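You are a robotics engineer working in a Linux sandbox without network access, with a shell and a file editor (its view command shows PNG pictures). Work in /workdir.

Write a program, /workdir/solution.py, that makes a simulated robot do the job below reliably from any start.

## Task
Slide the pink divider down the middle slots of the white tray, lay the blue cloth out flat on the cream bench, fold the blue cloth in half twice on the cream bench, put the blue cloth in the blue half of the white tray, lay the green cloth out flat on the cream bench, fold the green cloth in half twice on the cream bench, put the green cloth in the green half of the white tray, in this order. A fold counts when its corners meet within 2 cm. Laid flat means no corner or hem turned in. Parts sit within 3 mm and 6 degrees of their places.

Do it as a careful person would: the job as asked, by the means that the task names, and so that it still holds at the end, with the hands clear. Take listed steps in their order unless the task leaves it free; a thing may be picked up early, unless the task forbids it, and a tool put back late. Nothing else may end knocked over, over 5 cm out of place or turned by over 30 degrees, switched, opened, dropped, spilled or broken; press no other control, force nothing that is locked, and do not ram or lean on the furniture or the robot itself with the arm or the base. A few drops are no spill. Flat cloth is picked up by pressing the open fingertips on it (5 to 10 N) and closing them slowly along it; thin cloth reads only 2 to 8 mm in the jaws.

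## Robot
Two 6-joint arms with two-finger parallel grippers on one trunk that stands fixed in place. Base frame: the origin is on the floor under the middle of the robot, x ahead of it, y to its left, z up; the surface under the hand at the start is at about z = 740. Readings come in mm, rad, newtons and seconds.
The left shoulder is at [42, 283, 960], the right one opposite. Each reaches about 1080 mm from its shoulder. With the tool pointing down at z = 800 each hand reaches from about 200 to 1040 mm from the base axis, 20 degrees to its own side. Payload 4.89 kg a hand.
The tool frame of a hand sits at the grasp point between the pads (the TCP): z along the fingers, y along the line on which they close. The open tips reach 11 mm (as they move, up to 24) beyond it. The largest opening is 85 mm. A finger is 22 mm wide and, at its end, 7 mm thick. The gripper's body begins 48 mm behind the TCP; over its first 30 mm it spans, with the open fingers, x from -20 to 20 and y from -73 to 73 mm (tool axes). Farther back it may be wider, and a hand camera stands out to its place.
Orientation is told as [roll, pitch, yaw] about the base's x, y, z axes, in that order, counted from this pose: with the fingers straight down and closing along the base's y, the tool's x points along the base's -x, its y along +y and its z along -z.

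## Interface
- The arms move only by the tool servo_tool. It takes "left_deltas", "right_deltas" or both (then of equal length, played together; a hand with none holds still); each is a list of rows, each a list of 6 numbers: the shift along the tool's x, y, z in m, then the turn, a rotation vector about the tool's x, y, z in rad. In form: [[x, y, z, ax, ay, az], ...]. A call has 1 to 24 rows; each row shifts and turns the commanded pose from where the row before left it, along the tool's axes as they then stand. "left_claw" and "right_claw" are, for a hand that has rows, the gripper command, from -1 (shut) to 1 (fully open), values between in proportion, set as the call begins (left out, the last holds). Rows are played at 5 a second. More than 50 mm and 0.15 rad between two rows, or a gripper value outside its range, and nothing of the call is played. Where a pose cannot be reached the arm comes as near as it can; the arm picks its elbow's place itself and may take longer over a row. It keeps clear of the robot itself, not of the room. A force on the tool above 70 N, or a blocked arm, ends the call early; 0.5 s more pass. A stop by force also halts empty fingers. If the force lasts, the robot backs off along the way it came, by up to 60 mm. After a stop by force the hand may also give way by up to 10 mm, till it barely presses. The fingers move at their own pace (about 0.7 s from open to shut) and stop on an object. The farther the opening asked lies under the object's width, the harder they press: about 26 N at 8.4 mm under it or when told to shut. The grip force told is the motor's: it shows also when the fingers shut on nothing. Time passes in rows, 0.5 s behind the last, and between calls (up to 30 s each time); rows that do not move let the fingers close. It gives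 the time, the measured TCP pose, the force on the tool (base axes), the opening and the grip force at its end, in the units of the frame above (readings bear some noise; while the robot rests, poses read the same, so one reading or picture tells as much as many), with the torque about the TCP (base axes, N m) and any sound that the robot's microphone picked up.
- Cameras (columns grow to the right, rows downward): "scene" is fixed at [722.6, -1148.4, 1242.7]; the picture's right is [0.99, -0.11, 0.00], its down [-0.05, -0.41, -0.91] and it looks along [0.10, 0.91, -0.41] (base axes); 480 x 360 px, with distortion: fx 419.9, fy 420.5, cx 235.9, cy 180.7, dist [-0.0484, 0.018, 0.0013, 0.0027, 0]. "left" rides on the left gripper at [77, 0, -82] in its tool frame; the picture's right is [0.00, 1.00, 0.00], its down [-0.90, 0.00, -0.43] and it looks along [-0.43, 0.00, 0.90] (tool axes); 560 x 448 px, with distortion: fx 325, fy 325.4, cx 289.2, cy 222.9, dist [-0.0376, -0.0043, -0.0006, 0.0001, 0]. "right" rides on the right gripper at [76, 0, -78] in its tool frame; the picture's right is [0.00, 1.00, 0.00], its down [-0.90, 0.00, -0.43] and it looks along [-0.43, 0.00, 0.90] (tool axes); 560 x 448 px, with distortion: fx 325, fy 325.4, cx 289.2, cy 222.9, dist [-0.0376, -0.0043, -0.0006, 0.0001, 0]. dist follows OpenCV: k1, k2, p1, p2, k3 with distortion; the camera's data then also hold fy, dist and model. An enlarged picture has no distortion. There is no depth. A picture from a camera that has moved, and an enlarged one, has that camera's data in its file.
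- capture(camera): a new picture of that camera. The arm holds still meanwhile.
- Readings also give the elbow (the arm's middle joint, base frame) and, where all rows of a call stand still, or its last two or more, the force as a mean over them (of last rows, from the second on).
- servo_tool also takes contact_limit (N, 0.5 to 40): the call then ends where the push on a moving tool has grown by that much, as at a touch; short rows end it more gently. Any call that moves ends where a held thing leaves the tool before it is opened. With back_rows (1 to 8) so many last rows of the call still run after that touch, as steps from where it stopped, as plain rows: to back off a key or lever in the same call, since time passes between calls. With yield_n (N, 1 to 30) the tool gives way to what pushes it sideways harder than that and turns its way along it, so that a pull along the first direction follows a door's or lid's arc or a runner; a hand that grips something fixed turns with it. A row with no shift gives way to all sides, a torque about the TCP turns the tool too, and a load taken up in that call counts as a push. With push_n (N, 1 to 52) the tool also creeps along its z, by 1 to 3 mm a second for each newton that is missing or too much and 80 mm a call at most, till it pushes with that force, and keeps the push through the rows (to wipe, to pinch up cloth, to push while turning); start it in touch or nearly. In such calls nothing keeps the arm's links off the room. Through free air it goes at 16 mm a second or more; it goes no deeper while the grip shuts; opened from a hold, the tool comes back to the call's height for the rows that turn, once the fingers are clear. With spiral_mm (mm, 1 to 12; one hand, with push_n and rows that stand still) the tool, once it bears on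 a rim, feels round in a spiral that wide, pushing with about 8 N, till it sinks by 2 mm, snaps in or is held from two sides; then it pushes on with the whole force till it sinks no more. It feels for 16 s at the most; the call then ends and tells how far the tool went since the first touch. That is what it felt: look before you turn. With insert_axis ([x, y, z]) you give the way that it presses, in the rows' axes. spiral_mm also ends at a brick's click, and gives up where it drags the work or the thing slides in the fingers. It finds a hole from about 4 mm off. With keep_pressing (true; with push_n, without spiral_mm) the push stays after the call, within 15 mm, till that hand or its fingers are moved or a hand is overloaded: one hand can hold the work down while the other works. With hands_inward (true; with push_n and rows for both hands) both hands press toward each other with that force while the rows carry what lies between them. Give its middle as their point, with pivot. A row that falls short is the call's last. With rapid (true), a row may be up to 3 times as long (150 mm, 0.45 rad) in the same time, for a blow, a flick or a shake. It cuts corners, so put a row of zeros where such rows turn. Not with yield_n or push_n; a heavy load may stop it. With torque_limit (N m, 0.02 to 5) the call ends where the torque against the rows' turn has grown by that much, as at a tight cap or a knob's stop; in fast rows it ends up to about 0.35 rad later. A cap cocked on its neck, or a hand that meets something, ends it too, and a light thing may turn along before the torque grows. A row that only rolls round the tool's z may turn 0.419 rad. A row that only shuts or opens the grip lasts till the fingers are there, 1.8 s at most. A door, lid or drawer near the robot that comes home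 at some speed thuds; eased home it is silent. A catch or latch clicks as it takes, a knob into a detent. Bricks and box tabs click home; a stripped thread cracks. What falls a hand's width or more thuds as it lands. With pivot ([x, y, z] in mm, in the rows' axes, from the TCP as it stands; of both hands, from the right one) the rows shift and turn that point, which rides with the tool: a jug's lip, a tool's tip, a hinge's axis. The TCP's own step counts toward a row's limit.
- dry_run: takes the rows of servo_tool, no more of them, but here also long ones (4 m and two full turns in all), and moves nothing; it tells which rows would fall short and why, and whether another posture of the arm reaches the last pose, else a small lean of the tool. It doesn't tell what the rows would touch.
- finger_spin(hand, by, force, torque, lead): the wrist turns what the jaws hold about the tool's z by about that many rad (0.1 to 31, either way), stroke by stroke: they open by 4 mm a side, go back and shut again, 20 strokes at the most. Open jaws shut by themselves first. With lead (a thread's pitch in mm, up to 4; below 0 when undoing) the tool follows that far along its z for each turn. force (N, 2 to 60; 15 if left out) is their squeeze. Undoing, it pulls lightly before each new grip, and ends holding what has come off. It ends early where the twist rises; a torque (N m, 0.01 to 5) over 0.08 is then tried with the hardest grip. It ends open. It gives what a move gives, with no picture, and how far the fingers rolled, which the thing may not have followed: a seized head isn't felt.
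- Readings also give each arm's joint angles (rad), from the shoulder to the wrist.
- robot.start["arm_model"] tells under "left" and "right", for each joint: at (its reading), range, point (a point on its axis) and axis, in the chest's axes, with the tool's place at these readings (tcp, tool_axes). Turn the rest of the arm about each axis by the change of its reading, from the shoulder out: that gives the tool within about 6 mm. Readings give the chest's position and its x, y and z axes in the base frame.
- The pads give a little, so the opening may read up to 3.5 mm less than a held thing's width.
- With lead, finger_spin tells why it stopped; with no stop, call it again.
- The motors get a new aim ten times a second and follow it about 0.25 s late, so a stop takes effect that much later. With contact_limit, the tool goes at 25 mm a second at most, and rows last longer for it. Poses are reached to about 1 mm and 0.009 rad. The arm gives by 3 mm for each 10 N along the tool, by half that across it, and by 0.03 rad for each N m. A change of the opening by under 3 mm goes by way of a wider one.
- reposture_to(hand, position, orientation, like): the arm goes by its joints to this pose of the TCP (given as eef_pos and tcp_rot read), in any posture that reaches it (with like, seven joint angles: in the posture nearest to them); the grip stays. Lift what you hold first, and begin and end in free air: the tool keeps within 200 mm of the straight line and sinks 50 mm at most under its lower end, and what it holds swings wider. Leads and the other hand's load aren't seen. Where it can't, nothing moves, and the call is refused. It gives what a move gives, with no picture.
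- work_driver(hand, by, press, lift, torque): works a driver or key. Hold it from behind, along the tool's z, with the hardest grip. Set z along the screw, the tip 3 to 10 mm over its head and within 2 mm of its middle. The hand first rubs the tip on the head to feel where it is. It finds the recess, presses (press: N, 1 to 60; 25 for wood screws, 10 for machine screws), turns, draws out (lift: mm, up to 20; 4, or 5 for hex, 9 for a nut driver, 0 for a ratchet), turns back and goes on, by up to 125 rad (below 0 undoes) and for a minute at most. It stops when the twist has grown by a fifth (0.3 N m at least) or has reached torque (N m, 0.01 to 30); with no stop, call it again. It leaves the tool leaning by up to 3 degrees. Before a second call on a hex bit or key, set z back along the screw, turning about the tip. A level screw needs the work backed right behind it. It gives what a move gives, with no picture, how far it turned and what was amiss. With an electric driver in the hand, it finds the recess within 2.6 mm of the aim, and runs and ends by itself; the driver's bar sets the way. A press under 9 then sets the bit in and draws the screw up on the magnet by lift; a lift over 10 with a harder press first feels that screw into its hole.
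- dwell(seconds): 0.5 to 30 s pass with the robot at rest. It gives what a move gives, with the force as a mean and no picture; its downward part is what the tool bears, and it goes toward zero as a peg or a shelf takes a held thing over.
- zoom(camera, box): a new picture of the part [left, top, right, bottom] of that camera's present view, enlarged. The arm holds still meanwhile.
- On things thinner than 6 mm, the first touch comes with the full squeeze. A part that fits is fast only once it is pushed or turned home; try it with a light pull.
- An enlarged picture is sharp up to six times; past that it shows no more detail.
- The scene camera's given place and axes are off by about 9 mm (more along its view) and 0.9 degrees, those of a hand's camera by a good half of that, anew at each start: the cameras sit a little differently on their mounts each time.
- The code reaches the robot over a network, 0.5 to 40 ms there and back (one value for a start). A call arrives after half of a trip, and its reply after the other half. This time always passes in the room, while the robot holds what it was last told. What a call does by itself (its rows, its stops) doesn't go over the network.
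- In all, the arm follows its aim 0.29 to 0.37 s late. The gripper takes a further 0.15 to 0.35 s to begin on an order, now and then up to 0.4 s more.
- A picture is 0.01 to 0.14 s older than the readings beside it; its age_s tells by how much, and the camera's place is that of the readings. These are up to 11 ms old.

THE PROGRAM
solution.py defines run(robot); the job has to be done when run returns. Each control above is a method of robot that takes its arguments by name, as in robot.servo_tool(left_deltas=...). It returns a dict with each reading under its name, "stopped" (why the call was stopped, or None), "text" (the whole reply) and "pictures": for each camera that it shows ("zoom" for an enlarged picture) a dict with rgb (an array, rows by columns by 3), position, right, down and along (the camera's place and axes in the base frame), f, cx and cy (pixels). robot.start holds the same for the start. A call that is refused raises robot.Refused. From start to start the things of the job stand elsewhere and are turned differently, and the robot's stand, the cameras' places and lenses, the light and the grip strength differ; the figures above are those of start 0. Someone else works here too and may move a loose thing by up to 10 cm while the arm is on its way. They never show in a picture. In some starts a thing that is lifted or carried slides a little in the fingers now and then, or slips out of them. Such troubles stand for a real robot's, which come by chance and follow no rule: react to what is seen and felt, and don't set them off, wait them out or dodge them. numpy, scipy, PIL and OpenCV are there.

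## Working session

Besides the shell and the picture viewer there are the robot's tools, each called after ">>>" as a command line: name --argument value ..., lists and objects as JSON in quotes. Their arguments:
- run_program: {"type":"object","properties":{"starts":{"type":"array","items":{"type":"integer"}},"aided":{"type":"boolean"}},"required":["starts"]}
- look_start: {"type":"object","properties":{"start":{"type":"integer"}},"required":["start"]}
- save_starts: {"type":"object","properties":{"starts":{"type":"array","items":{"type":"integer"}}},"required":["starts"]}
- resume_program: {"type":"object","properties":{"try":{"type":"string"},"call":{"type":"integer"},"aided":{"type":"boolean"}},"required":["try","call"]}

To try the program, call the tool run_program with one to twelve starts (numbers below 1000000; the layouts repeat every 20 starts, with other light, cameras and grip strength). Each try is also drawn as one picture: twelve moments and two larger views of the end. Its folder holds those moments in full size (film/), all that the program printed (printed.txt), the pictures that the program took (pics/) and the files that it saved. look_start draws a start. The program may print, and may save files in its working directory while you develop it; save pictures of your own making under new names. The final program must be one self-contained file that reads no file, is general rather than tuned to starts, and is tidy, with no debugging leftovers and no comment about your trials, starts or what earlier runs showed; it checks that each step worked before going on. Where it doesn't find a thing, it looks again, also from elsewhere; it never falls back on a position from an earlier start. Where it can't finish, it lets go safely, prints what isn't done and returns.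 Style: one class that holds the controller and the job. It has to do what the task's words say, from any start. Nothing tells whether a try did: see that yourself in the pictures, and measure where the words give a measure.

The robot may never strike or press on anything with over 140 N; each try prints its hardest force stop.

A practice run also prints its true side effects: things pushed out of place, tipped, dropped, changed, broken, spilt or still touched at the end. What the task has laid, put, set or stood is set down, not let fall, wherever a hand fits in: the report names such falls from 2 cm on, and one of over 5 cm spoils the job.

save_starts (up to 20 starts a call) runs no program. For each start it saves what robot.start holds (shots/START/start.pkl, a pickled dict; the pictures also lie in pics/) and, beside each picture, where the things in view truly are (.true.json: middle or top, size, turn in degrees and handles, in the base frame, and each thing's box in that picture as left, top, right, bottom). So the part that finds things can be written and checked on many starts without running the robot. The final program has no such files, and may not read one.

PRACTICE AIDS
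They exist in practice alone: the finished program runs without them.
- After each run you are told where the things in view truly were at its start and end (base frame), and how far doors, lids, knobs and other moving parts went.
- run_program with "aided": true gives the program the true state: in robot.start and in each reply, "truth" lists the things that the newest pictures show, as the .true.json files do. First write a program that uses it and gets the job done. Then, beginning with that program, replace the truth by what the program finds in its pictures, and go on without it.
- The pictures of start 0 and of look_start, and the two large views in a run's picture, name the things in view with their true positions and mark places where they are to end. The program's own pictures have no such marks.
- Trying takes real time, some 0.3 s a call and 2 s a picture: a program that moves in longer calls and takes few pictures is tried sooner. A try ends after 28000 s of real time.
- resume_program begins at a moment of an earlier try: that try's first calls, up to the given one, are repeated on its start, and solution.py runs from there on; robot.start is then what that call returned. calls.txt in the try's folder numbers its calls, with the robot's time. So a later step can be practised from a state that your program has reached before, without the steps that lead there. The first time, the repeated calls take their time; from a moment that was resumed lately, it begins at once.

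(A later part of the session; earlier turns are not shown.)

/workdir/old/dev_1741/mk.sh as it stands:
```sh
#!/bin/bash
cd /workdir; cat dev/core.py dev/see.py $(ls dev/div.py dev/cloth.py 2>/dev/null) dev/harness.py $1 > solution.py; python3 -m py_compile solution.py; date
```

View /workdir/view/s.png

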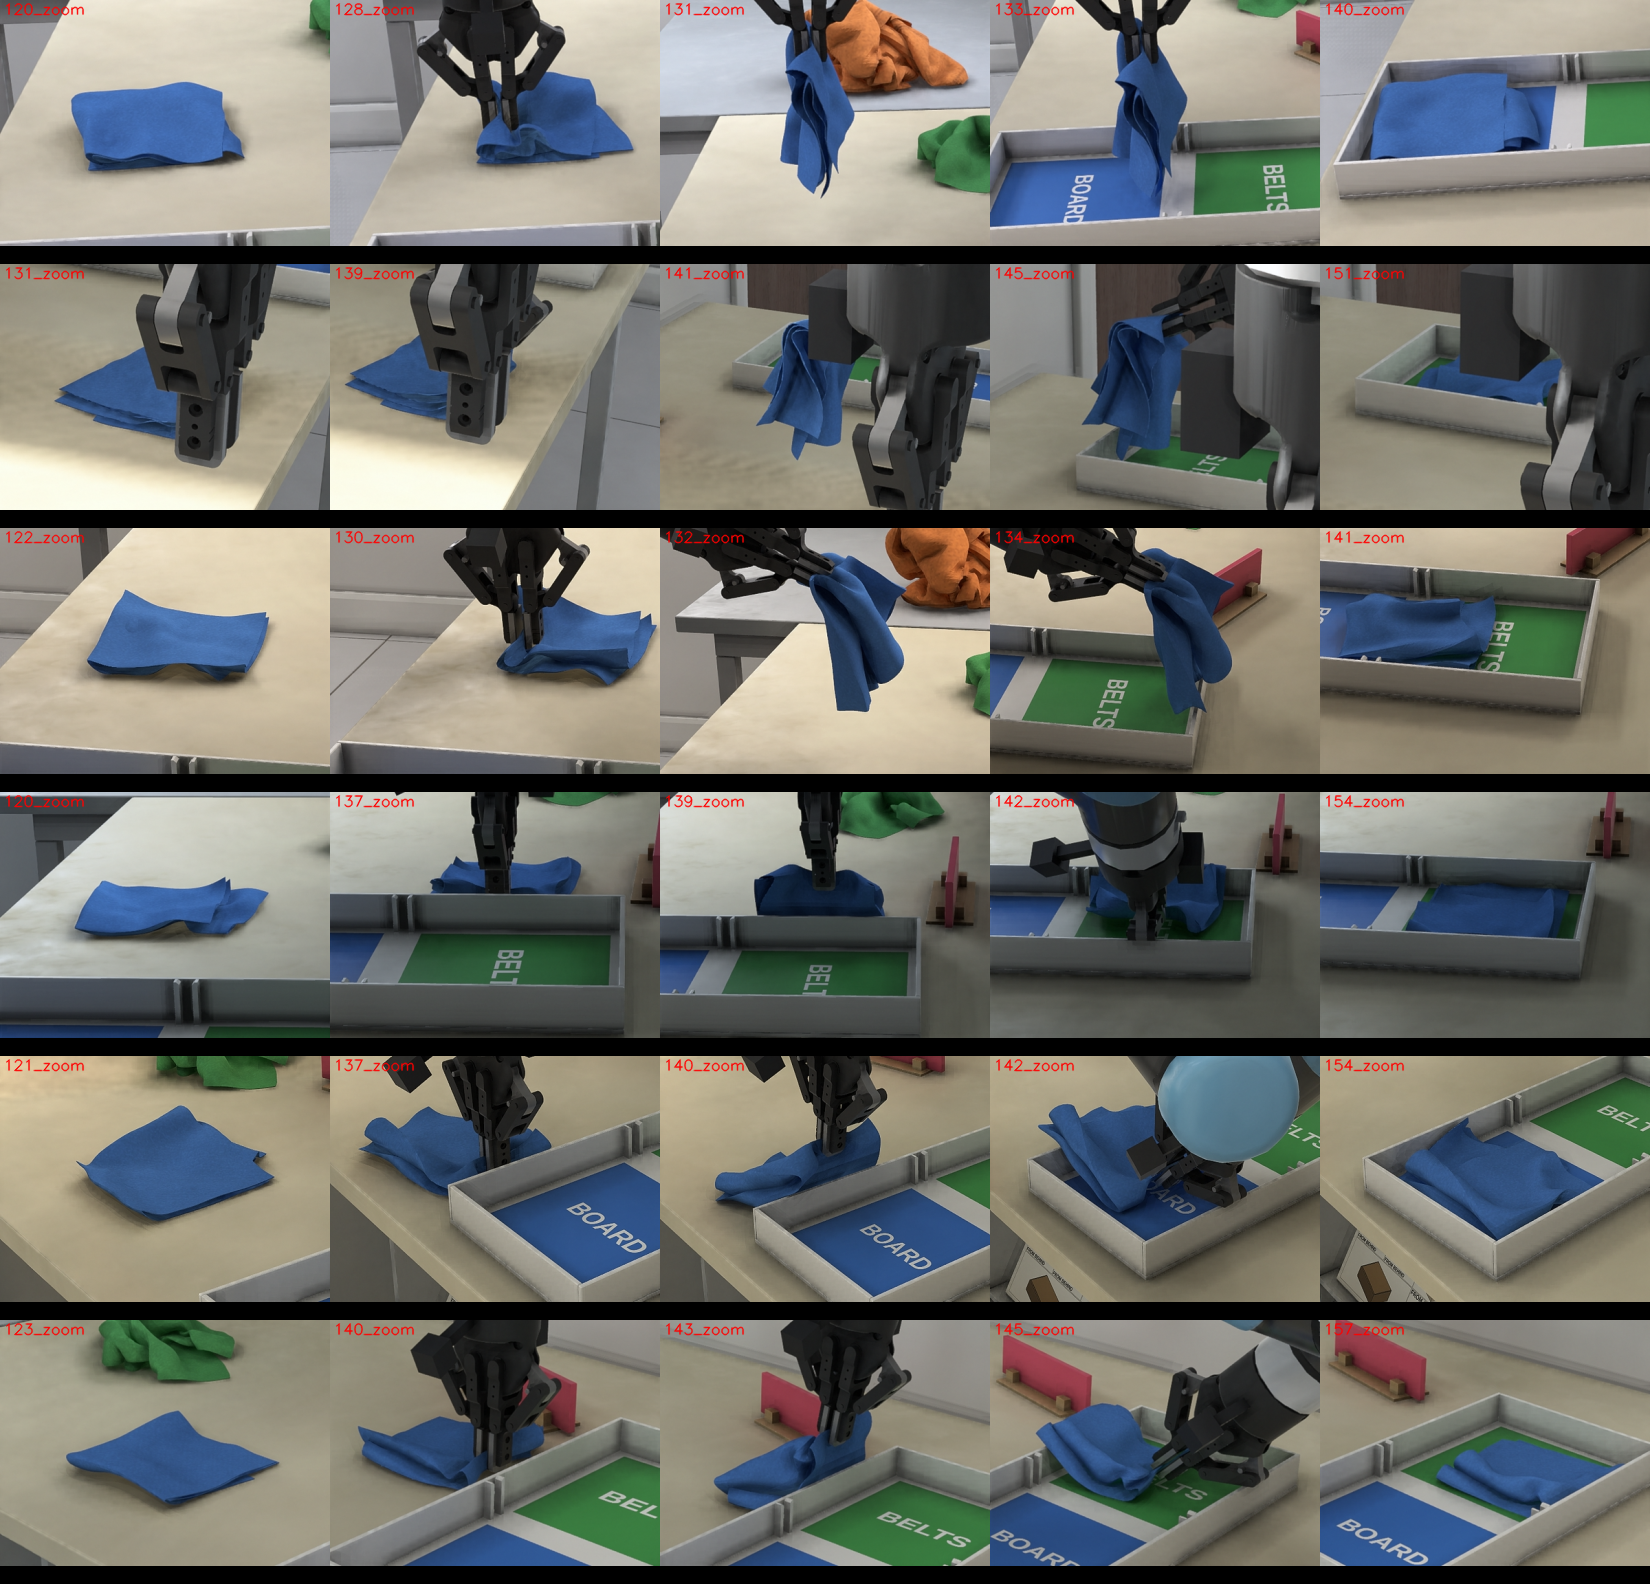

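```bash
cd /workdir; ls; ls dev; wc -l dev/*.py; cat dev/mk.sh; cat dev/core.py
```

```text
__pycache__
dev
old
pics
runs
shots
solution.py
start0
view
base.py
brief.py
cal.py
cloth.py
col.py
core.py
div.py
e1.py
e10.py
e11.py
e12.py
e2.py
e3.py
e4.py
e5.py
e6.py
e7.py
e8.py
e9.py
ed.py
ex.py
f1.py
f2.py
f3.py
f4.py
f5.py
fake.py
flat.py
fold.py
harness.py
last.sh
mk.sh
pics.py
plans.py
rec.py
replay.py
see.py
sheet.py
t1.py
t2.py
t3.py
t4.py
t5.py
t6.py
t7.py
t8.py
t9.py
   72 dev/base.py
   18 dev/brief.py
   57 dev/cal.py
   81 dev/cloth.py
   18 dev/col.py
  263 dev/core.py
  156 dev/div.py
   18 dev/e1.py
   22 dev/e10.py
   25 dev/e11.py
   34 dev/e12.py
   22 dev/e2.py
   15 dev/e3.py
    2 dev/e4.py
    6 dev/e5.py
   17 dev/e6.py
   22 dev/e7.py
   28 dev/e8.py
   17 dev/e9.py
   10 dev/ed.py
   46 dev/ex.py
   10 dev/f1.py
    4 dev/f2.py
   14 dev/f3.py
   33 dev/f4.py
   14 dev/f5.py
   21 dev/fake.py
   80 dev/flat.py
   21 dev/fold.py
   68 dev/harness.py
    6 dev/pics.py
   24 dev/plans.py
    7 dev/rec.py
   25 dev/replay.py
  293 dev/see.py
   14 dev/sheet.py
   11 dev/t1.py
   11 dev/t2.py
    8 dev/t3.py
    9 dev/t4.py
    9 dev/t5.py
    9 dev/t6.py
   26 dev/t7.py
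    9 dev/t8.py
   16 dev/t9.py
 1691 total
#!/bin/bash
cd /workdir; cat dev/core.py dev/see.py $(ls dev/div.py dev/cloth.py dev/flat.py dev/fold.py 2>/dev/null) dev/harness.py $1 > solution.py; python3 -m py_compile solution.py; date
from collections import namedtuple
from contextlib import suppress
from itertools import permutations, product

import cv2
import numpy as np
from scipy.ndimage import gaussian_filter1d, map_coordinates, minimum_filter1d
from scipy.optimize import least_squares
from scipy.spatial.transform import Rotation

HANDS = ("left", "right")
SIDE = {"left": 1.0, "right": -1.0}
OTHER = {"left": "right", "right": "left"}
UP = np.array([0.0, 0.0, 1.0])
FINGERS_DOWN = np.diag([-1.0, 1.0, -1.0])
TIP = 24.0
OPEN = 85.0
ARM_BASE = np.array([60.0, 420.0, 960.0])
UPPER_ARM, FOREARM, WRIST_ASIDE, WRIST_LINK, WRIST_TO_TIP = 425.0, 392.0, 127.0, 100.0, 266.0
HAND_BALLS = np.array([[0, 10, -12, 14], [0, -10, -12, 14], [0, 18, -40, 21], [0, -18, -40, 21], [0, 40, -65, 22],
                       [0, -40, -65, 22], [0, 50, -88, 22], [0, -50, -88, 22], [0, 0, -85, 30], [0, 0, -130, 42],
                       [0, 0, -170, 42], [0, 0, -210, 45], [0, 0, -250, 48], [0, 0, -290, 48], [80, 0, -116, 25],
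                       [-29, 0, -118, 24]], float)
CAMERA = np.array([77.0, 0.0, -104.0])
MAP_ORIGIN, MAP_SHAPE = np.array([250.0, -750.0]), (900, 1500)
TRAY_HALF, TRAY_FLOOR, TRAY_WALL = np.array([190.0, 94.0]), 3.5, 32.5
DIVIDER_HALF = np.array([89.0, 4.0, 25.0])
BOX = np.array([[x, y, z] for x in (-1, 1) for y in (-1, 1) for z in (-1, 1)], float)
COLOURS = ("blue", "green")
HEM = 272.0
CORNER_GAP, CORNER_INSET = 40.0, 28.0
CLOTH_IN_JAWS, PINCH_FORCE = 0.5, 7.0
SLIDE_FORCE, SLIDE_SPEED = 7.0, 100.0
Corner = namedtuple("Corner", "doubt point beak ahead back dbg")


def unit(v):
    return np.asarray(v, float) / max(np.linalg.norm(v), 1e-9)


def spin(axis, degrees):
    return Rotation.from_rotvec(unit(axis) * np.radians(degrees)).as_matrix()


def heading(v):
    return np.degrees(np.arctan2(v[1], v[0]))


def way(degrees):
    return np.array([np.cos(np.radians(degrees)), np.sin(np.radians(degrees)), 0.0])


def wrap(degrees, period=360.0, about=0.0):
    return about + (degrees - about + period / 2) % period - period / 2


def attitude(yaw=0.0, pitch=0.0, roll=0.0):
    return Rotation.from_euler("xyz", [roll, pitch, yaw], degrees=True).as_matrix() @ FINGERS_DOWN


def leaned(axes, toward, degrees):
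    return spin(np.cross(UP, toward), degrees) @ axes


def touching(axes, opening):
    """How high the point between the shut fingertips is when the fingers, this far open, touch the ground."""
    short = 57 - np.sqrt(57 ** 2 - max(opening / 2 - 6, 0) ** 2)
    return np.abs(axes[2]) @ [11, opening / 2 + 6, -short]


def fit_line(points):
    """A point on the line through these points, its direction from the first to the last, and their scatter."""
    middle = points.mean(0)
    _, spread, axes = np.linalg.svd(points - middle, full_matrices=False)
    return middle, axes[0] * np.sign(axes[0] @ (points[-1] - points[0]) + 1e-9), spread[1] / np.sqrt(len(points))


def crossing(first, second):
    normal = np.cross(UP, second[1])
    return first[0] + first[1] * ((second[0] - first[0]) @ normal) / (first[1] @ normal + 1e-9)


def rectangle(centre, degrees, half):
    return centre[:2] + np.array([[1, 1], [-1, 1], [-1, -1], [1, -1]]) * half @ spin(UP, degrees)[:2, :2].T


def area(ring):
    return cv2.contourArea(ring[:, :2].astype(np.float32))


def paint(chart, ring, value):
    cv2.fillPoly(chart, [np.round(ring[:, :2] - MAP_ORIGIN)[:, ::-1].astype(np.int32)], value)


def read(chart, point):
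    return chart[tuple(np.clip(point[:2] - MAP_ORIGIN, 0, np.array(MAP_SHAPE) - 1).astype(int))]


def colour_mask(rgb, colour):
    r, g, b = np.moveaxis(np.log(cv2.GaussianBlur(rgb.astype(np.float32), (0, 0), 0.7) + 4), 2, 0)
    if colour == "blue":
        return (b - r > 0.4) & (b - g > 0.12)
    if colour == "green":
        return (g - r > 0.22) & (g - b > 0.2)
    return (r - g > 0.5) & (b - g > -0.1)


class Job:
    def __init__(self, robot):
        self.robot = robot
        self.state = robot.start
        self.mount = {hand: np.zeros(6) for hand in HANDS}
        self.bench = 740.0
        self.tray = self.edge = self.inward = None
        self.held = {}
        self.done = []
        self.top = np.zeros(MAP_SHAPE, np.uint8)
        self.things = {}
        self.dice = np.random.default_rng(0)

    def axes(self, hand):
        return Rotation.from_euler("xyz", self.state[hand + "_tcp_rot"]).as_matrix() @ FINGERS_DOWN

    def tip(self, hand):
        return np.array(self.state[hand + "_eef_pos"]) + TIP * self.axes(hand)[:, 2]

    def opening(self, hand):
        return self.state[hand + "_gripper_width"]

    def at(self, point, height=0.0):
        return np.array([point[0], point[1], self.bench + height])

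    def pose(self, hand):
        return self.tip(hand), self.axes(hand)

    def arm(self, hand, pose):
        """Reach to spare (mm), roll of the last joint (degrees) and balls that cover the arm at this pose."""
        tip, axes = pose
        base = ARM_BASE * [1, SIDE[hand], 1]
        wrist = tip - WRIST_TO_TIP * axes[:, 2]
        radius = max(np.linalg.norm((wrist - base)[:2]), WRIST_ASIDE)
        ahead = way(heading(wrist - base) + SIDE[hand] * np.degrees(np.arcsin(WRIST_ASIDE / radius)))
        across = np.cross(UP, ahead)
        link = unit(np.cross(axes[:, 2], across))
        knee = wrist - WRIST_LINK * link
        end = knee + SIDE[hand] * WRIST_ASIDE * across
        span = np.linalg.norm(end - base)
        along = (end - base) / span
        foot = (UPPER_ARM ** 2 - FOREARM ** 2 + span ** 2) / (2 * span)
        elbow = base + foot * along + np.sqrt(max(UPPER_ARM ** 2 - foot ** 2, 0)) * np.cross(along, across)
        centres = np.vstack([np.linspace(wrist, knee - 20 * link, 4), np.linspace(knee, end, 4)[1:], np.linspace(end, elbow, 8)[1:]])
        balls = np.vstack([np.c_[tip + HAND_BALLS[:, :3] @ axes.T, HAND_BALLS[:, 3]], np.c_[centres, np.full(len(centres), 49.0)]])
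        roll = np.degrees(np.arctan2(-link @ axes[:, 1], -link @ axes[:, 0]))
        return min(UPPER_ARM + FOREARM - span, radius - 250, wrist[0] - 270), roll, balls

    def clearance(self, poses):
        a, b = (self.arm(h, poses.get(h) or self.pose(h))[2] for h in HANDS)
        return (np.linalg.norm(a[:, None, :3] - b[:, :3], axis=2) - a[:, None, 3] - b[:, 3]).min()

    def reaches(self, hand, pose, spare=10.0):
        margin, roll, _ = self.arm(hand, pose)
        return margin > spare and abs(roll) < 165

    def servo(self, rows, jaws=None, **options):
        for hand, width in (jaws or {}).items():
            options[hand + "_claw"] = float(np.clip(2 * width / OPEN - 1, -1, 1))
        self.state = self.robot.servo_tool(**{h + "_deltas": r for h, r in rows.items()}, **options)
        return not self.state["stopped"]

    def tracks(self, paths, speed=235.0, ease=False, start=None):
        """The poses, row by row, that take the hands through these paths together."""
        poses = {}
        count = max(len(path) for path in paths.values())
        for hand, path in paths.items():
            poses[hand] = [start[hand] if start else self.pose(hand)]
            for point, axes in path + [(None, None)] * (count - len(path)):
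                before = poses[hand][-1]
                poses[hand].append((before[0] if point is None else np.array(point, float), before[1] if axes is None else axes))
        lengths = np.full(count, 1e-6)
        for path in poses.values():
            for i, ((p, a), (q, b)) in enumerate(zip(path, path[1:])):
                shift = max(np.linalg.norm(q - p), np.linalg.norm(q - p - TIP * (b - a)[:, 2]))
                lengths[i] = max(lengths[i], 5 * shift / speed, Rotation.from_matrix(a.T @ b).magnitude() / 0.145)
        ends = np.r_[0, np.cumsum(lengths)]
        ramp = [0.25, 0.55, 0.85] if ease else []
        steps = np.array(ramp + [1.0] * int(np.ceil(max(ends[-1] - 2 * sum(ramp), 0))) + ramp[::-1])
        marks = np.interp(np.r_[0, np.cumsum(steps)] / steps.sum() * ends[-1], ends, np.arange(count + 1))
        tracks = {hand: [] for hand in poses}
        for hand, path in poses.items():
            for mark in marks:
                i = min(int(mark), count - 1)
                (p, a), (q, b) = path[i], path[i + 1]
                axes = a @ Rotation.from_rotvec(Rotation.from_matrix(a.T @ b).as_rotvec() * (mark - i)).as_matrix()
                tracks[hand].append((p + (q - p) * (mark - i), axes))
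        return tracks

    def fault(self, tracks):
        steps = [dict(zip(tracks, poses)) for poses in zip(*tracks.values())]
        gaps = [self.clearance(poses) for poses in steps]
        if min(gaps) < min(4.0, gaps[0] - 2):
            return "the hands would meet"
        for hand, track in tracks.items():
            margins, rolls = np.array([self.arm(hand, pose)[:2] for pose in track]).T
            if margins.min() < min(2.0, margins[0] - 2) or np.abs(np.unwrap(rolls, period=360)).max() > max(172, abs(rolls[0]) + 1):
                return f"the {hand} hand cannot reach"
        return None

    def playable(self, stages):
        """Whether the hands can pass through these stages, each of which gives a pose for every hand that moves."""
        if not all(self.clearance(stage) > 6 and all(self.reaches(*item) for item in stage.items()) for stage in stages):
            return False
        return not self.fault(self.tracks({hand: [stage[hand] for stage in stages] for hand in stages[0]}, start=stages[0]))

    def play(self, stages, **options):
        return self.move({hand: [stage[hand] for stage in stages] for hand in stages[0]}, **options)

    def rise(self, hands, height, **options):
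        return self.move({hand: (self.tip(hand) + height * UP, None) for hand in hands}, **options)

    def move(self, paths, speed=235.0, ease=False, rest=0, jaws=None, **options):
        paths = {h: p if isinstance(p, list) else [p] for h, p in paths.items()}
        for hand in jaws or {}:
            paths.setdefault(hand, [(None, None)])
        tracks = self.tracks(paths, speed, ease)
        fault = self.fault(tracks)
        if fault:
            raise RuntimeError(fault)
        rows = {hand: [np.r_[a.T @ (q - p - TIP * (b - a)[:, 2]) / 1000, Rotation.from_matrix(a.T @ b).as_rotvec()].tolist()
                       for (p, a), (q, b) in zip(track, track[1:])] + [[0.0] * 6] * rest for hand, track in tracks.items()}
        for first in range(0, len(next(iter(rows.values()))), 24):
            if not self.servo({h: r[first:first + 24] for h, r in rows.items()}, jaws, **options):
                return False
            if "out of reach" in self.state["text"]:
                raise RuntimeError("a hand fell short of its aim")
        return True

    def routes(self, goals):
        """Paths to these poses that stay above the things on the bench and within the roll of the wrists."""
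        paths = {}
        for hand, (point, axes) in goals.items():
            start, before = self.pose(hand)
            first, last = (np.r_[p[:2], max(p[2], self.bench + 75)] for p in (start, point))
            middle = before @ Rotation.from_rotvec(Rotation.from_matrix(before.T @ axes).as_rotvec() / 2).as_matrix()
            rolls = [self.arm(hand, pose)[1] for pose in ((first, before), ((first + last) / 2, middle), (last, axes))]
            if abs(wrap(rolls[1] - (rolls[0] + rolls[2]) / 2)) > 90:
                middle = middle @ spin(UP, 180)
            paths[hand] = [(first, before), ((first + last) / 2, middle), (last, axes), (point, axes)]
        return paths

    def parked(self, hand):
        return self.at([400, 430 * SIDE[hand]], 230), attitude()

    def travel(self, goals, **options):
        """Go to these poses; a free hand that is in the way steps aside first."""
        for hand in set(HANDS) - set(goals) - set(self.held):
            if self.fault(self.tracks(self.routes(goals))) or self.clearance(goals) < 60:
                self.move(self.routes({hand: self.parked(hand)}))
        return self.move(self.routes(goals), **options)

    def set_jaws(self, jaws, rest=4, **options):
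        return self.servo({h: [[0.0] * 6] * rest for h in jaws}, jaws, **options)
```

```bash
cd /workdir; cat dev/see.py
```

```text
    def look(self, hand):
        pic = self.robot.capture(camera=hand)["pictures"][hand]
        other = OTHER[hand]
        return dict(pic, hand=hand, opening=self.opening(hand), balls=self.arm(other, self.pose(other))[2])

    def vantage(self, hand, point, distance, yaw, lean):
        """A pose whose camera sees the point clear of the fingers, leaning toward the arm's base as far as needed."""
        hinge = np.cross(UP, ARM_BASE * [1, SIDE[hand], 1] - point)
        for tilt in np.arange(lean, 60, 5):
            axes = spin(hinge, tilt) @ attitude(yaw, 10)
            pose = point + distance * spin(hinge, tilt) @ UP - axes @ CAMERA, axes
            if self.reaches(hand, pose, 25):
                return pose
        raise RuntimeError(f"the {hand} camera cannot be brought there")

    def watch(self, hand, point, distance=420, yaw=0.0, lean=0.0, height=0.0):
        goals = {h: self.parked(h) for h in HANDS if h not in self.held}
        goals[hand] = self.vantage(hand, self.at(point, height), distance, yaw, lean)
        if self.fault(self.tracks(self.routes(goals))):
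            goals = {hand: goals[hand]}
        self.travel(goals, rest=2, jaws={} if hand in self.held else {hand: OPEN})
        return self.look(hand)

    def camera(self, pic, mount=None):
        mount = self.mount[pic["hand"]] if mount is None else mount
        axes = np.stack([pic["right"], pic["down"], pic["along"]], 1)
        return pic["position"] + axes @ mount[:3], axes @ Rotation.from_rotvec(mount[3:]).as_matrix()

    def project(self, pic, points, mount=None):
        place, axes = self.camera(pic, mount)
        q = (points - place) @ axes
        x, y = np.moveaxis(np.clip(q[..., :2] / np.maximum(q[..., 2:], 1e-3), -1.4, 1.4), -1, 0)
        k1, k2, p1, p2, k3 = pic["dist"]
        r = x * x + y * y
        s = 1 + r * (k1 + r * (k2 + r * k3))
        u = x * s + 2 * p1 * x * y + p2 * (r + 2 * x * x)
        v = y * s + p1 * (r + 2 * y * y) + 2 * p2 * x * y
        return np.stack([pic["f"] * u + pic["cx"], pic["fy"] * v + pic["cy"]], -1)

    def uncovered(self, pic, pixels):
        u, v = pixels.T
        rows, columns = pic["rgb"].shape[:2]
        fingers = (v > pic["cy"] + 15 + pic["opening"] / 4) & (np.abs(u - pic["cx"]) > 1.45 * pic["opening"] - 22)
        return (u > 4) & (u < columns - 5) & (v > 4) & (v < rows - 5) & ~fingers

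    def in_sight(self, pic, points):
        """Which points are within the picture and hidden neither by its own fingers nor by the other arm."""
        place = self.camera(pic)[0]
        rays = (points - place) / np.linalg.norm(points - place, axis=1, keepdims=True)
        balls = pic["balls"][:, :3] - place
        misses = (balls ** 2).sum(1) - np.maximum(rays @ balls.T, 0) ** 2 > (pic["balls"][:, 3] + 4) ** 2
        return self.uncovered(pic, self.project(pic, points)) & misses.all(1)

    def plan_view(self, pic, height=1.0, step=1):
        """The picture as a map of the plane this high above the bench, rows along x and columns along y."""
        x, y = np.mgrid[:MAP_SHAPE[0]:step, :MAP_SHAPE[1]:step]
        uv = self.project(pic, np.stack([x, y, 0 * x], -1) + self.at(MAP_ORIGIN, height)).astype(np.float32)
        return cv2.remap(pic["rgb"], uv[..., 0], uv[..., 1], cv2.INTER_LINEAR)

    def blobs(self, mask, step=1, least=500):
        contours = cv2.findContours(mask.astype(np.uint8), cv2.RETR_EXTERNAL, cv2.CHAIN_APPROX_NONE)[0]
        rings = [(c[:, 0, ::-1] * step + MAP_ORIGIN).astype(np.float32) for c in contours]
        return sorted((r for r in rings if cv2.contourArea(r) > least), key=cv2.contourArea, reverse=True)

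    def search(self, near=None):
        """Pictures from one place after another, beginning where the thing was last seen."""
        spots = [(630, -260, 0), (630, 220, 0), (700, -30, 60), (800, -450, 40), (800, 400, -40), (520, -250, 0), (520, 250, 0)]
        for x, y, yaw in ([] if near is None else [(*near[:2], 0)]) + spots:
            free = [h for h in HANDS if h not in self.held] or HANDS
            try:
                yield self.watch(max(free, key=lambda h: SIDE[h] * y), (x, y), 470, yaw)
            except RuntimeError:
                continue

    def spot_tray(self, pic):
        """Rough tray (x, y, z, heading, patch offset, patch half sizes) from its blue and green floor patches."""
        view = self.plan_view(pic, TRAY_FLOOR, 2)
        patches = {}
        for colour in ("blue", "green"):
            boxes = [(cv2.minAreaRect(r), cv2.contourArea(r)) for r in self.blobs(colour_mask(view, colour), 2, 14000)]
            patches[colour] = [box for box, size in boxes if size > 0.88 * np.prod(box[1]) and max(box[1]) < 185]
        for blue in patches["blue"]:
            for green in patches["green"]:
                between = np.subtract(green[0], blue[0])
                if 165 < np.linalg.norm(between) < 220:
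                    return np.r_[blue[0] + between / 2, self.bench + TRAY_FLOOR, wrap(green[2], 90, heading(between)), 97, 80, 80]
        return None

    def patch_rims(self, tray):
        """Points along the rims of both floor patches, with their outward normals."""
        offset, a, b = tray[4:]
        run = np.linspace(-0.9, 0.9, 15)
        rims = [(c + s * a, k * b, s, 0) for c in (-offset, offset) for s in (-1, 1) for k in run]
        rims += [(c + k * a, s * b, 0, s) for c in (-offset, offset) for s in (-1, 1) for k in run]
        axes = spin(UP, tray[3])[:, :2]
        return np.array(rims)[:, :2] @ axes.T + tray[:3], np.array(rims)[:, 2:] @ axes.T

    def patch_edges(self, pic, tray, span):
        """Where the picture shows the rims within so many pixels: places, normals and which of them count."""
        points, outward = self.patch_rims(tray)
        uv = self.project(pic, points)
        normals = (self.project(pic, points + np.cross(UP, outward)) - uv)[:, ::-1] * [1, -1]
        normals *= np.sign((normals * (self.project(pic, points + outward) - uv)).sum(1, keepdims=True))
        normals /= np.linalg.norm(normals, axis=1, keepdims=True) + 1e-9
        sight = self.camera(pic)[0] - points
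        floor, rim = ((points + sight * h / sight[:, 2:] - tray[:3]) @ spin(UP, tray[3]) for h in (0, TRAY_WALL + 2))
        good = (np.abs(rim[:, :2]) < TRAY_HALF - 7).all(1) & self.in_sight(pic, points)
        if self.tray is not None:
            good &= (1.6 * rim[:, 0] - 0.6 * floor[:, 0]) * np.sign(floor[:, 0]) > 8
        if "blue" in self.done:
            good &= floor[:, 0] > 0
        steps = np.arange(-span, span + 0.01, 0.25)
        probes = uv[:, None] + steps[:, None] * normals[:, None]
        rgb = cv2.GaussianBlur(pic["rgb"].astype(np.float32), (0, 0), 1.0)
        pale = rgb[..., 0] if span < 3 else 150 * rgb[..., 0] / (rgb.max(2) + 5)
        slope = 4 * np.gradient(map_coordinates(pale, [probes[..., 1], probes[..., 0]], order=3, mode="nearest"), axis=1)
        best = np.clip(slope.argmax(1), 1, len(steps) - 2)
        before, peak, after = (slope[np.arange(len(best)), best + k] for k in (-1, 0, 1))
        shift = 0.5 * (before - after) / (before - 2 * peak + after - 1e-9)
        return uv + (steps[best] + shift / 4)[:, None] * normals, normals, good & (peak > 5) & (np.abs(shift) < 1)

    def fit_tray(self, pics, tray, calibrate=False):
        """Fit the tray to the pictures, and with calibrate also the camera mounts. Tells whether it fits well."""
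        free = np.arange(19) if calibrate else np.array([0, 1, 3])
        scale = np.r_[np.ones(7), np.tile([5, 5, 5, 0.01, 0.01, 0.01], 2)]
        state = np.r_[tray, self.mount["left"], self.mount["right"]]

        def errors(values):
            state[free] = values
            points = self.patch_rims(state[:7])[0]
            self.mount = {"left": state[7:13].copy(), "right": state[13:].copy()}
            misses = [((self.project(pic, points) - uv) * normals).sum(1)[good] for pic, (uv, normals, good) in zip(pics, edges)]
            return np.concatenate(misses + [0.3 * state[7:] / scale[7:]])

        for span in (24, 10, 4, 2):
            edges = [self.patch_edges(pic, state[:7], span) for pic in pics]
            left = errors(least_squares(errors, state[free], loss="soft_l1", f_scale=0.3, x_scale=scale[free]).x)[:-12]
        self.dbg = len(left), np.percentile(np.abs(left), 75)
        if len(left) < 25 or np.percentile(np.abs(left), 75) > (0.4 if calibrate else 1.0):
            return False
        self.tray = state[:7].copy()
        return True

    def calibrate(self):
        """Find the tray and learn from it how the hand cameras sit and how high the bench is."""
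        for pic in self.search():
            tray = self.spot_tray(pic)
            if tray is None:
                continue
            near = "left" if tray[1] > 0 else "right"
            along = wrap(tray[3] + 90, 180, -60 * SIDE[near])
            views = [(OTHER[near], 400, 80 * SIDE[near], 25), (OTHER[near], 300, 0, 30), (OTHER[near], 330, 130 * SIDE[near], 30),
                     (near, 330, 70 * SIDE[near], 25), (near, 230, 0, -15), (near, 270, along, 0)]
            pics = [pic]
            for hand, *view in views:
                try:
                    pics.append(self.watch(hand, tray, *view))
                except RuntimeError:
                    continue
            if self.fit_tray(pics, tray, calibrate=True):
                self.bench = self.tray[2] - TRAY_FLOOR
                return
            self.mount = {hand: np.zeros(6) for hand in HANDS}
        raise RuntimeError("the tray was not found")

    def find_tray(self, hand):
        """Bring the tray's place up to date, also if it has been moved."""
        for distance in (300, 450, 520):
            pic = self.watch(hand, self.tray, distance, wrap(self.tray[3] + 90, 180, -60 * SIDE[hand]))
            if self.fit_tray([pic], self.tray):
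                return
            tray = self.spot_tray(pic)
            if tray is not None and self.fit_tray([pic], np.r_[tray[:4], self.tray[4:]]):
                return
        raise RuntimeError("the tray was lost from sight")

    def tray_ring(self, margin=0.0):
        return rectangle(self.tray, self.tray[3], TRAY_HALF + margin)

    def find_edge(self, pics):
        """A point on the bench's front edge and the way inward: the step from floor to bench on which the pictures agree."""
        reds = [np.log(cv2.GaussianBlur(pic["rgb"][..., 0].astype(np.float32), (0, 0), 1.0) + 4) for pic in pics]
        offsets, runs = np.arange(280, 700, 2.0), np.arange(-500, 500, 10)
        lines = []
        for turn in np.arange(-20, 20.1, 0.5):
            points = (self.at([0, 0]) + offsets[:, None, None] * way(turn) + runs[:, None] * way(turn + 90)).reshape(-1, 3)
            votes = np.zeros(len(points))
            for pic, red in zip(pics, reds):
                a, b, c, d = (map_coordinates(red, self.project(pic, points + side * way(turn)).T[::-1], order=1) for side in (-10, -3, 3, 10))
                votes += np.clip(np.minimum(c - b, d - a), -0.1, 0.3) * self.in_sight(pic, points)
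            votes = votes.reshape(len(offsets), -1).sum(1) * (offsets < (self.tray_ring() @ way(turn)[:2]).min() - 5)
            lines.append((votes.max(), offsets[votes.argmax()], turn))
        _, offset, turn = max(lines)
        return self.at(offset * way(turn)), way(turn)

    def room(self, name, metric=cv2.DIST_L2):
        """A map of the distance to the bench's edge, the tray and every thing but the named one."""
        free = self.top.copy()
        for ring in [self.tray_ring()] + [ring for other, ring in self.things.items() if other != name]:
            paint(free, ring, 0)
        return cv2.distanceTransform(free, metric, 3)

    def work_spot(self, name, half_depth=165, half_width=165):
        """The middle of a free patch of the bench, as nearly of this size as can be, that both hands can work on."""
        x, y = np.indices(MAP_SHAPE) + MAP_ORIGIN[:, None, None]
        remote = np.hypot(x - 590, 0.6 * y)
        room = minimum_filter1d(self.room(name, cv2.DIST_C), 2 * (half_width - half_depth) + 1, axis=1)
        merit = np.minimum(room, half_depth) - 0.03 * remote - np.maximum(remote - 70, 0)
        return self.at(np.unravel_index(merit.argmax(), MAP_SHAPE) + MAP_ORIGIN)

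    def survey(self):
        """Map the cloths, the bench's front edge and as much of its top as the things on it show to be there."""
        pics = [self.watch(hand, spot, 470) for hand, spot in (("right", (620, -130)), ("right", (540, -130)), ("left", (540, 200)), ("left", (730, 220)))]
        for pic, colour in product(pics, COLOURS):
            with suppress(RuntimeError):
                ring = self.outline(pic, colour)
                self.things[colour] = max(ring, self.things.get(colour, ring), key=area)
        self.edge, self.inward = self.find_edge(pics)
        along = np.cross(UP, self.inward)
        runs = np.concatenate([ring[:, :2] @ along[:2] for ring in (self.tray_ring(), *self.things.values())])
        ends = self.edge + np.outer([runs.min() - 30, runs.max() + 30], along)
        paint(self.top, np.vstack([ends, ends[::-1] + 500 * self.inward]), 1)

    def outline(self, pic, colour):
        """The cloth's outline on the bench, anticlockwise, a point for each millimetre."""
        mask = colour_mask(self.plan_view(pic), colour).astype(np.uint8)
        paint(mask, self.tray_ring(), 0)
        rings = self.blobs(cv2.morphologyEx(mask, cv2.MORPH_CLOSE, np.ones((3, 3))), least=2500)
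        if not rings:
            raise RuntimeError(f"the {colour} cloth is not in sight")
        ring = gaussian_filter1d(rings[0].astype(float), 1.0, axis=0, mode="wrap")
        ring = np.vstack([ring, ring[:1]])[::int(np.sign(cv2.contourArea(rings[0], True)))]
        run = np.r_[0, np.cumsum(np.linalg.norm(np.diff(ring, axis=0), axis=1))]
        marks = np.arange(0, run[-1], 1.0)
        return np.c_[np.interp(marks, run, ring[:, 0]), np.interp(marks, run, ring[:, 1]), np.full(len(marks), self.bench)]

    def shade(self, pic, points):
        """The logarithm of the brightness with which the picture shows these points."""
        u, v = self.project(pic, np.array(points)).T
        return np.log(map_coordinates(cv2.GaussianBlur(pic["rgb"].sum(2, np.float32), (0, 0), 0.8), [v, u], order=1, mode="nearest") + 10)

    def corners(self, pic, ring):
        """The points of the outline, each with a doubt that is low if it is square, sharp, smooth and flush with the bench."""
        back, ahead = np.roll(ring, 12, 0) - ring, np.roll(ring, -12, 0) - ring
        angles = (heading(back.T) - heading(ahead.T)) % 360
        seen = self.in_sight(pic, ring)
        found = []
        for i in np.flatnonzero((angles == minimum_filter1d(angles, 31, mode="wrap")) & (angles < 165)):
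            sides = [fit_line(ring.take(i + sign * np.arange(5, 30), 0, mode="wrap")) for sign in (1, -1)]
            a, b = sides[0][1], sides[1][1]
            angle = (heading(b) - heading(a)) % 360
            if angle > 165 or not seen.take(range(i - 24, i + 25), mode="wrap").all():
                continue
            blunt = np.linalg.norm(crossing(*sides) - ring[i])
            point = crossing(*sides) if blunt < 4 else ring[i]
            near, far = (self.shade(pic, [point + run * edge + side * np.cross(edge, UP) for run in range(5, 36, 3) for side, edge in ((out, a), (-out, b))])
                         for out in (5, 22))
            ruffle = self.shade(pic, [point + u * a + v * b for u in range(6, 30, 3) for v in range(6, 42 - u, 3)]).std()
            flaws = np.array([(angle - 87) / (10 if angle > 87 else 14), np.clip(blunt - 2, 0, 6) / 2, max(side[2] for side in sides) / 0.8,
                              max(np.mean(far - near), 0) / 0.12, ruffle / 0.12])
            found.append(Corner(flaws @ flaws, point, way(heading(a) + angle / 2 + 180), a, b, flaws))
        return sorted(found, key=lambda corner: corner.doubt)

    def extremes(self, ring):
        """The indices of the outline's four outermost points."""
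        box = cv2.boxPoints(cv2.minAreaRect(ring[:, :2].astype(np.float32)))
        return np.sort((ring[:, :2] @ np.array([unit(box[k] - box[k - 1]) + unit(box[k] - box[k - 3]) for k in range(4)]).T).argmax(0))

    def quad(self, ring):
        """The four corners of the quadrangle that fits the outline, and how far the two are apart at most."""
        marks = self.extremes(ring)
        spans = np.diff(np.r_[marks, marks[0] + len(ring)])
        if spans.min() < 40:
            return ring[marks], np.inf
        sides = [fit_line(ring.take(np.arange(i + n // 8, i + n - n // 8), 0, mode="wrap")) for i, n in zip(marks, spans)]
        corners = np.array([crossing(sides[k - 1], sides[k]) for k in range(4)])
        rim = np.vstack([np.linspace(corners[k - 1], corners[k], 150) for k in range(4)])
        distances = np.linalg.norm(ring[:, None] - rim, axis=2)
        return corners, max(distances.min(0).max(), distances.min(1).max())

    def find_cloth(self, colour):
        """A picture of the whole cloth and its outline in it."""
        near = self.things[colour].mean(0) if colour in self.things else None
        for pic in self.search(near):
            with suppress(RuntimeError):
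                ring = self.outline(pic, colour)
                if not self.in_sight(pic, ring).all() or np.linalg.norm(ring.mean(0)[:2] - pic["position"][:2]) > 70:
                    pic = next(self.search((ring.min(0) + ring.max(0)) / 2))
                    ring = self.outline(pic, colour)
                self.things[colour] = ring
                return pic, ring
        raise RuntimeError(f"the {colour} cloth was not found")
```

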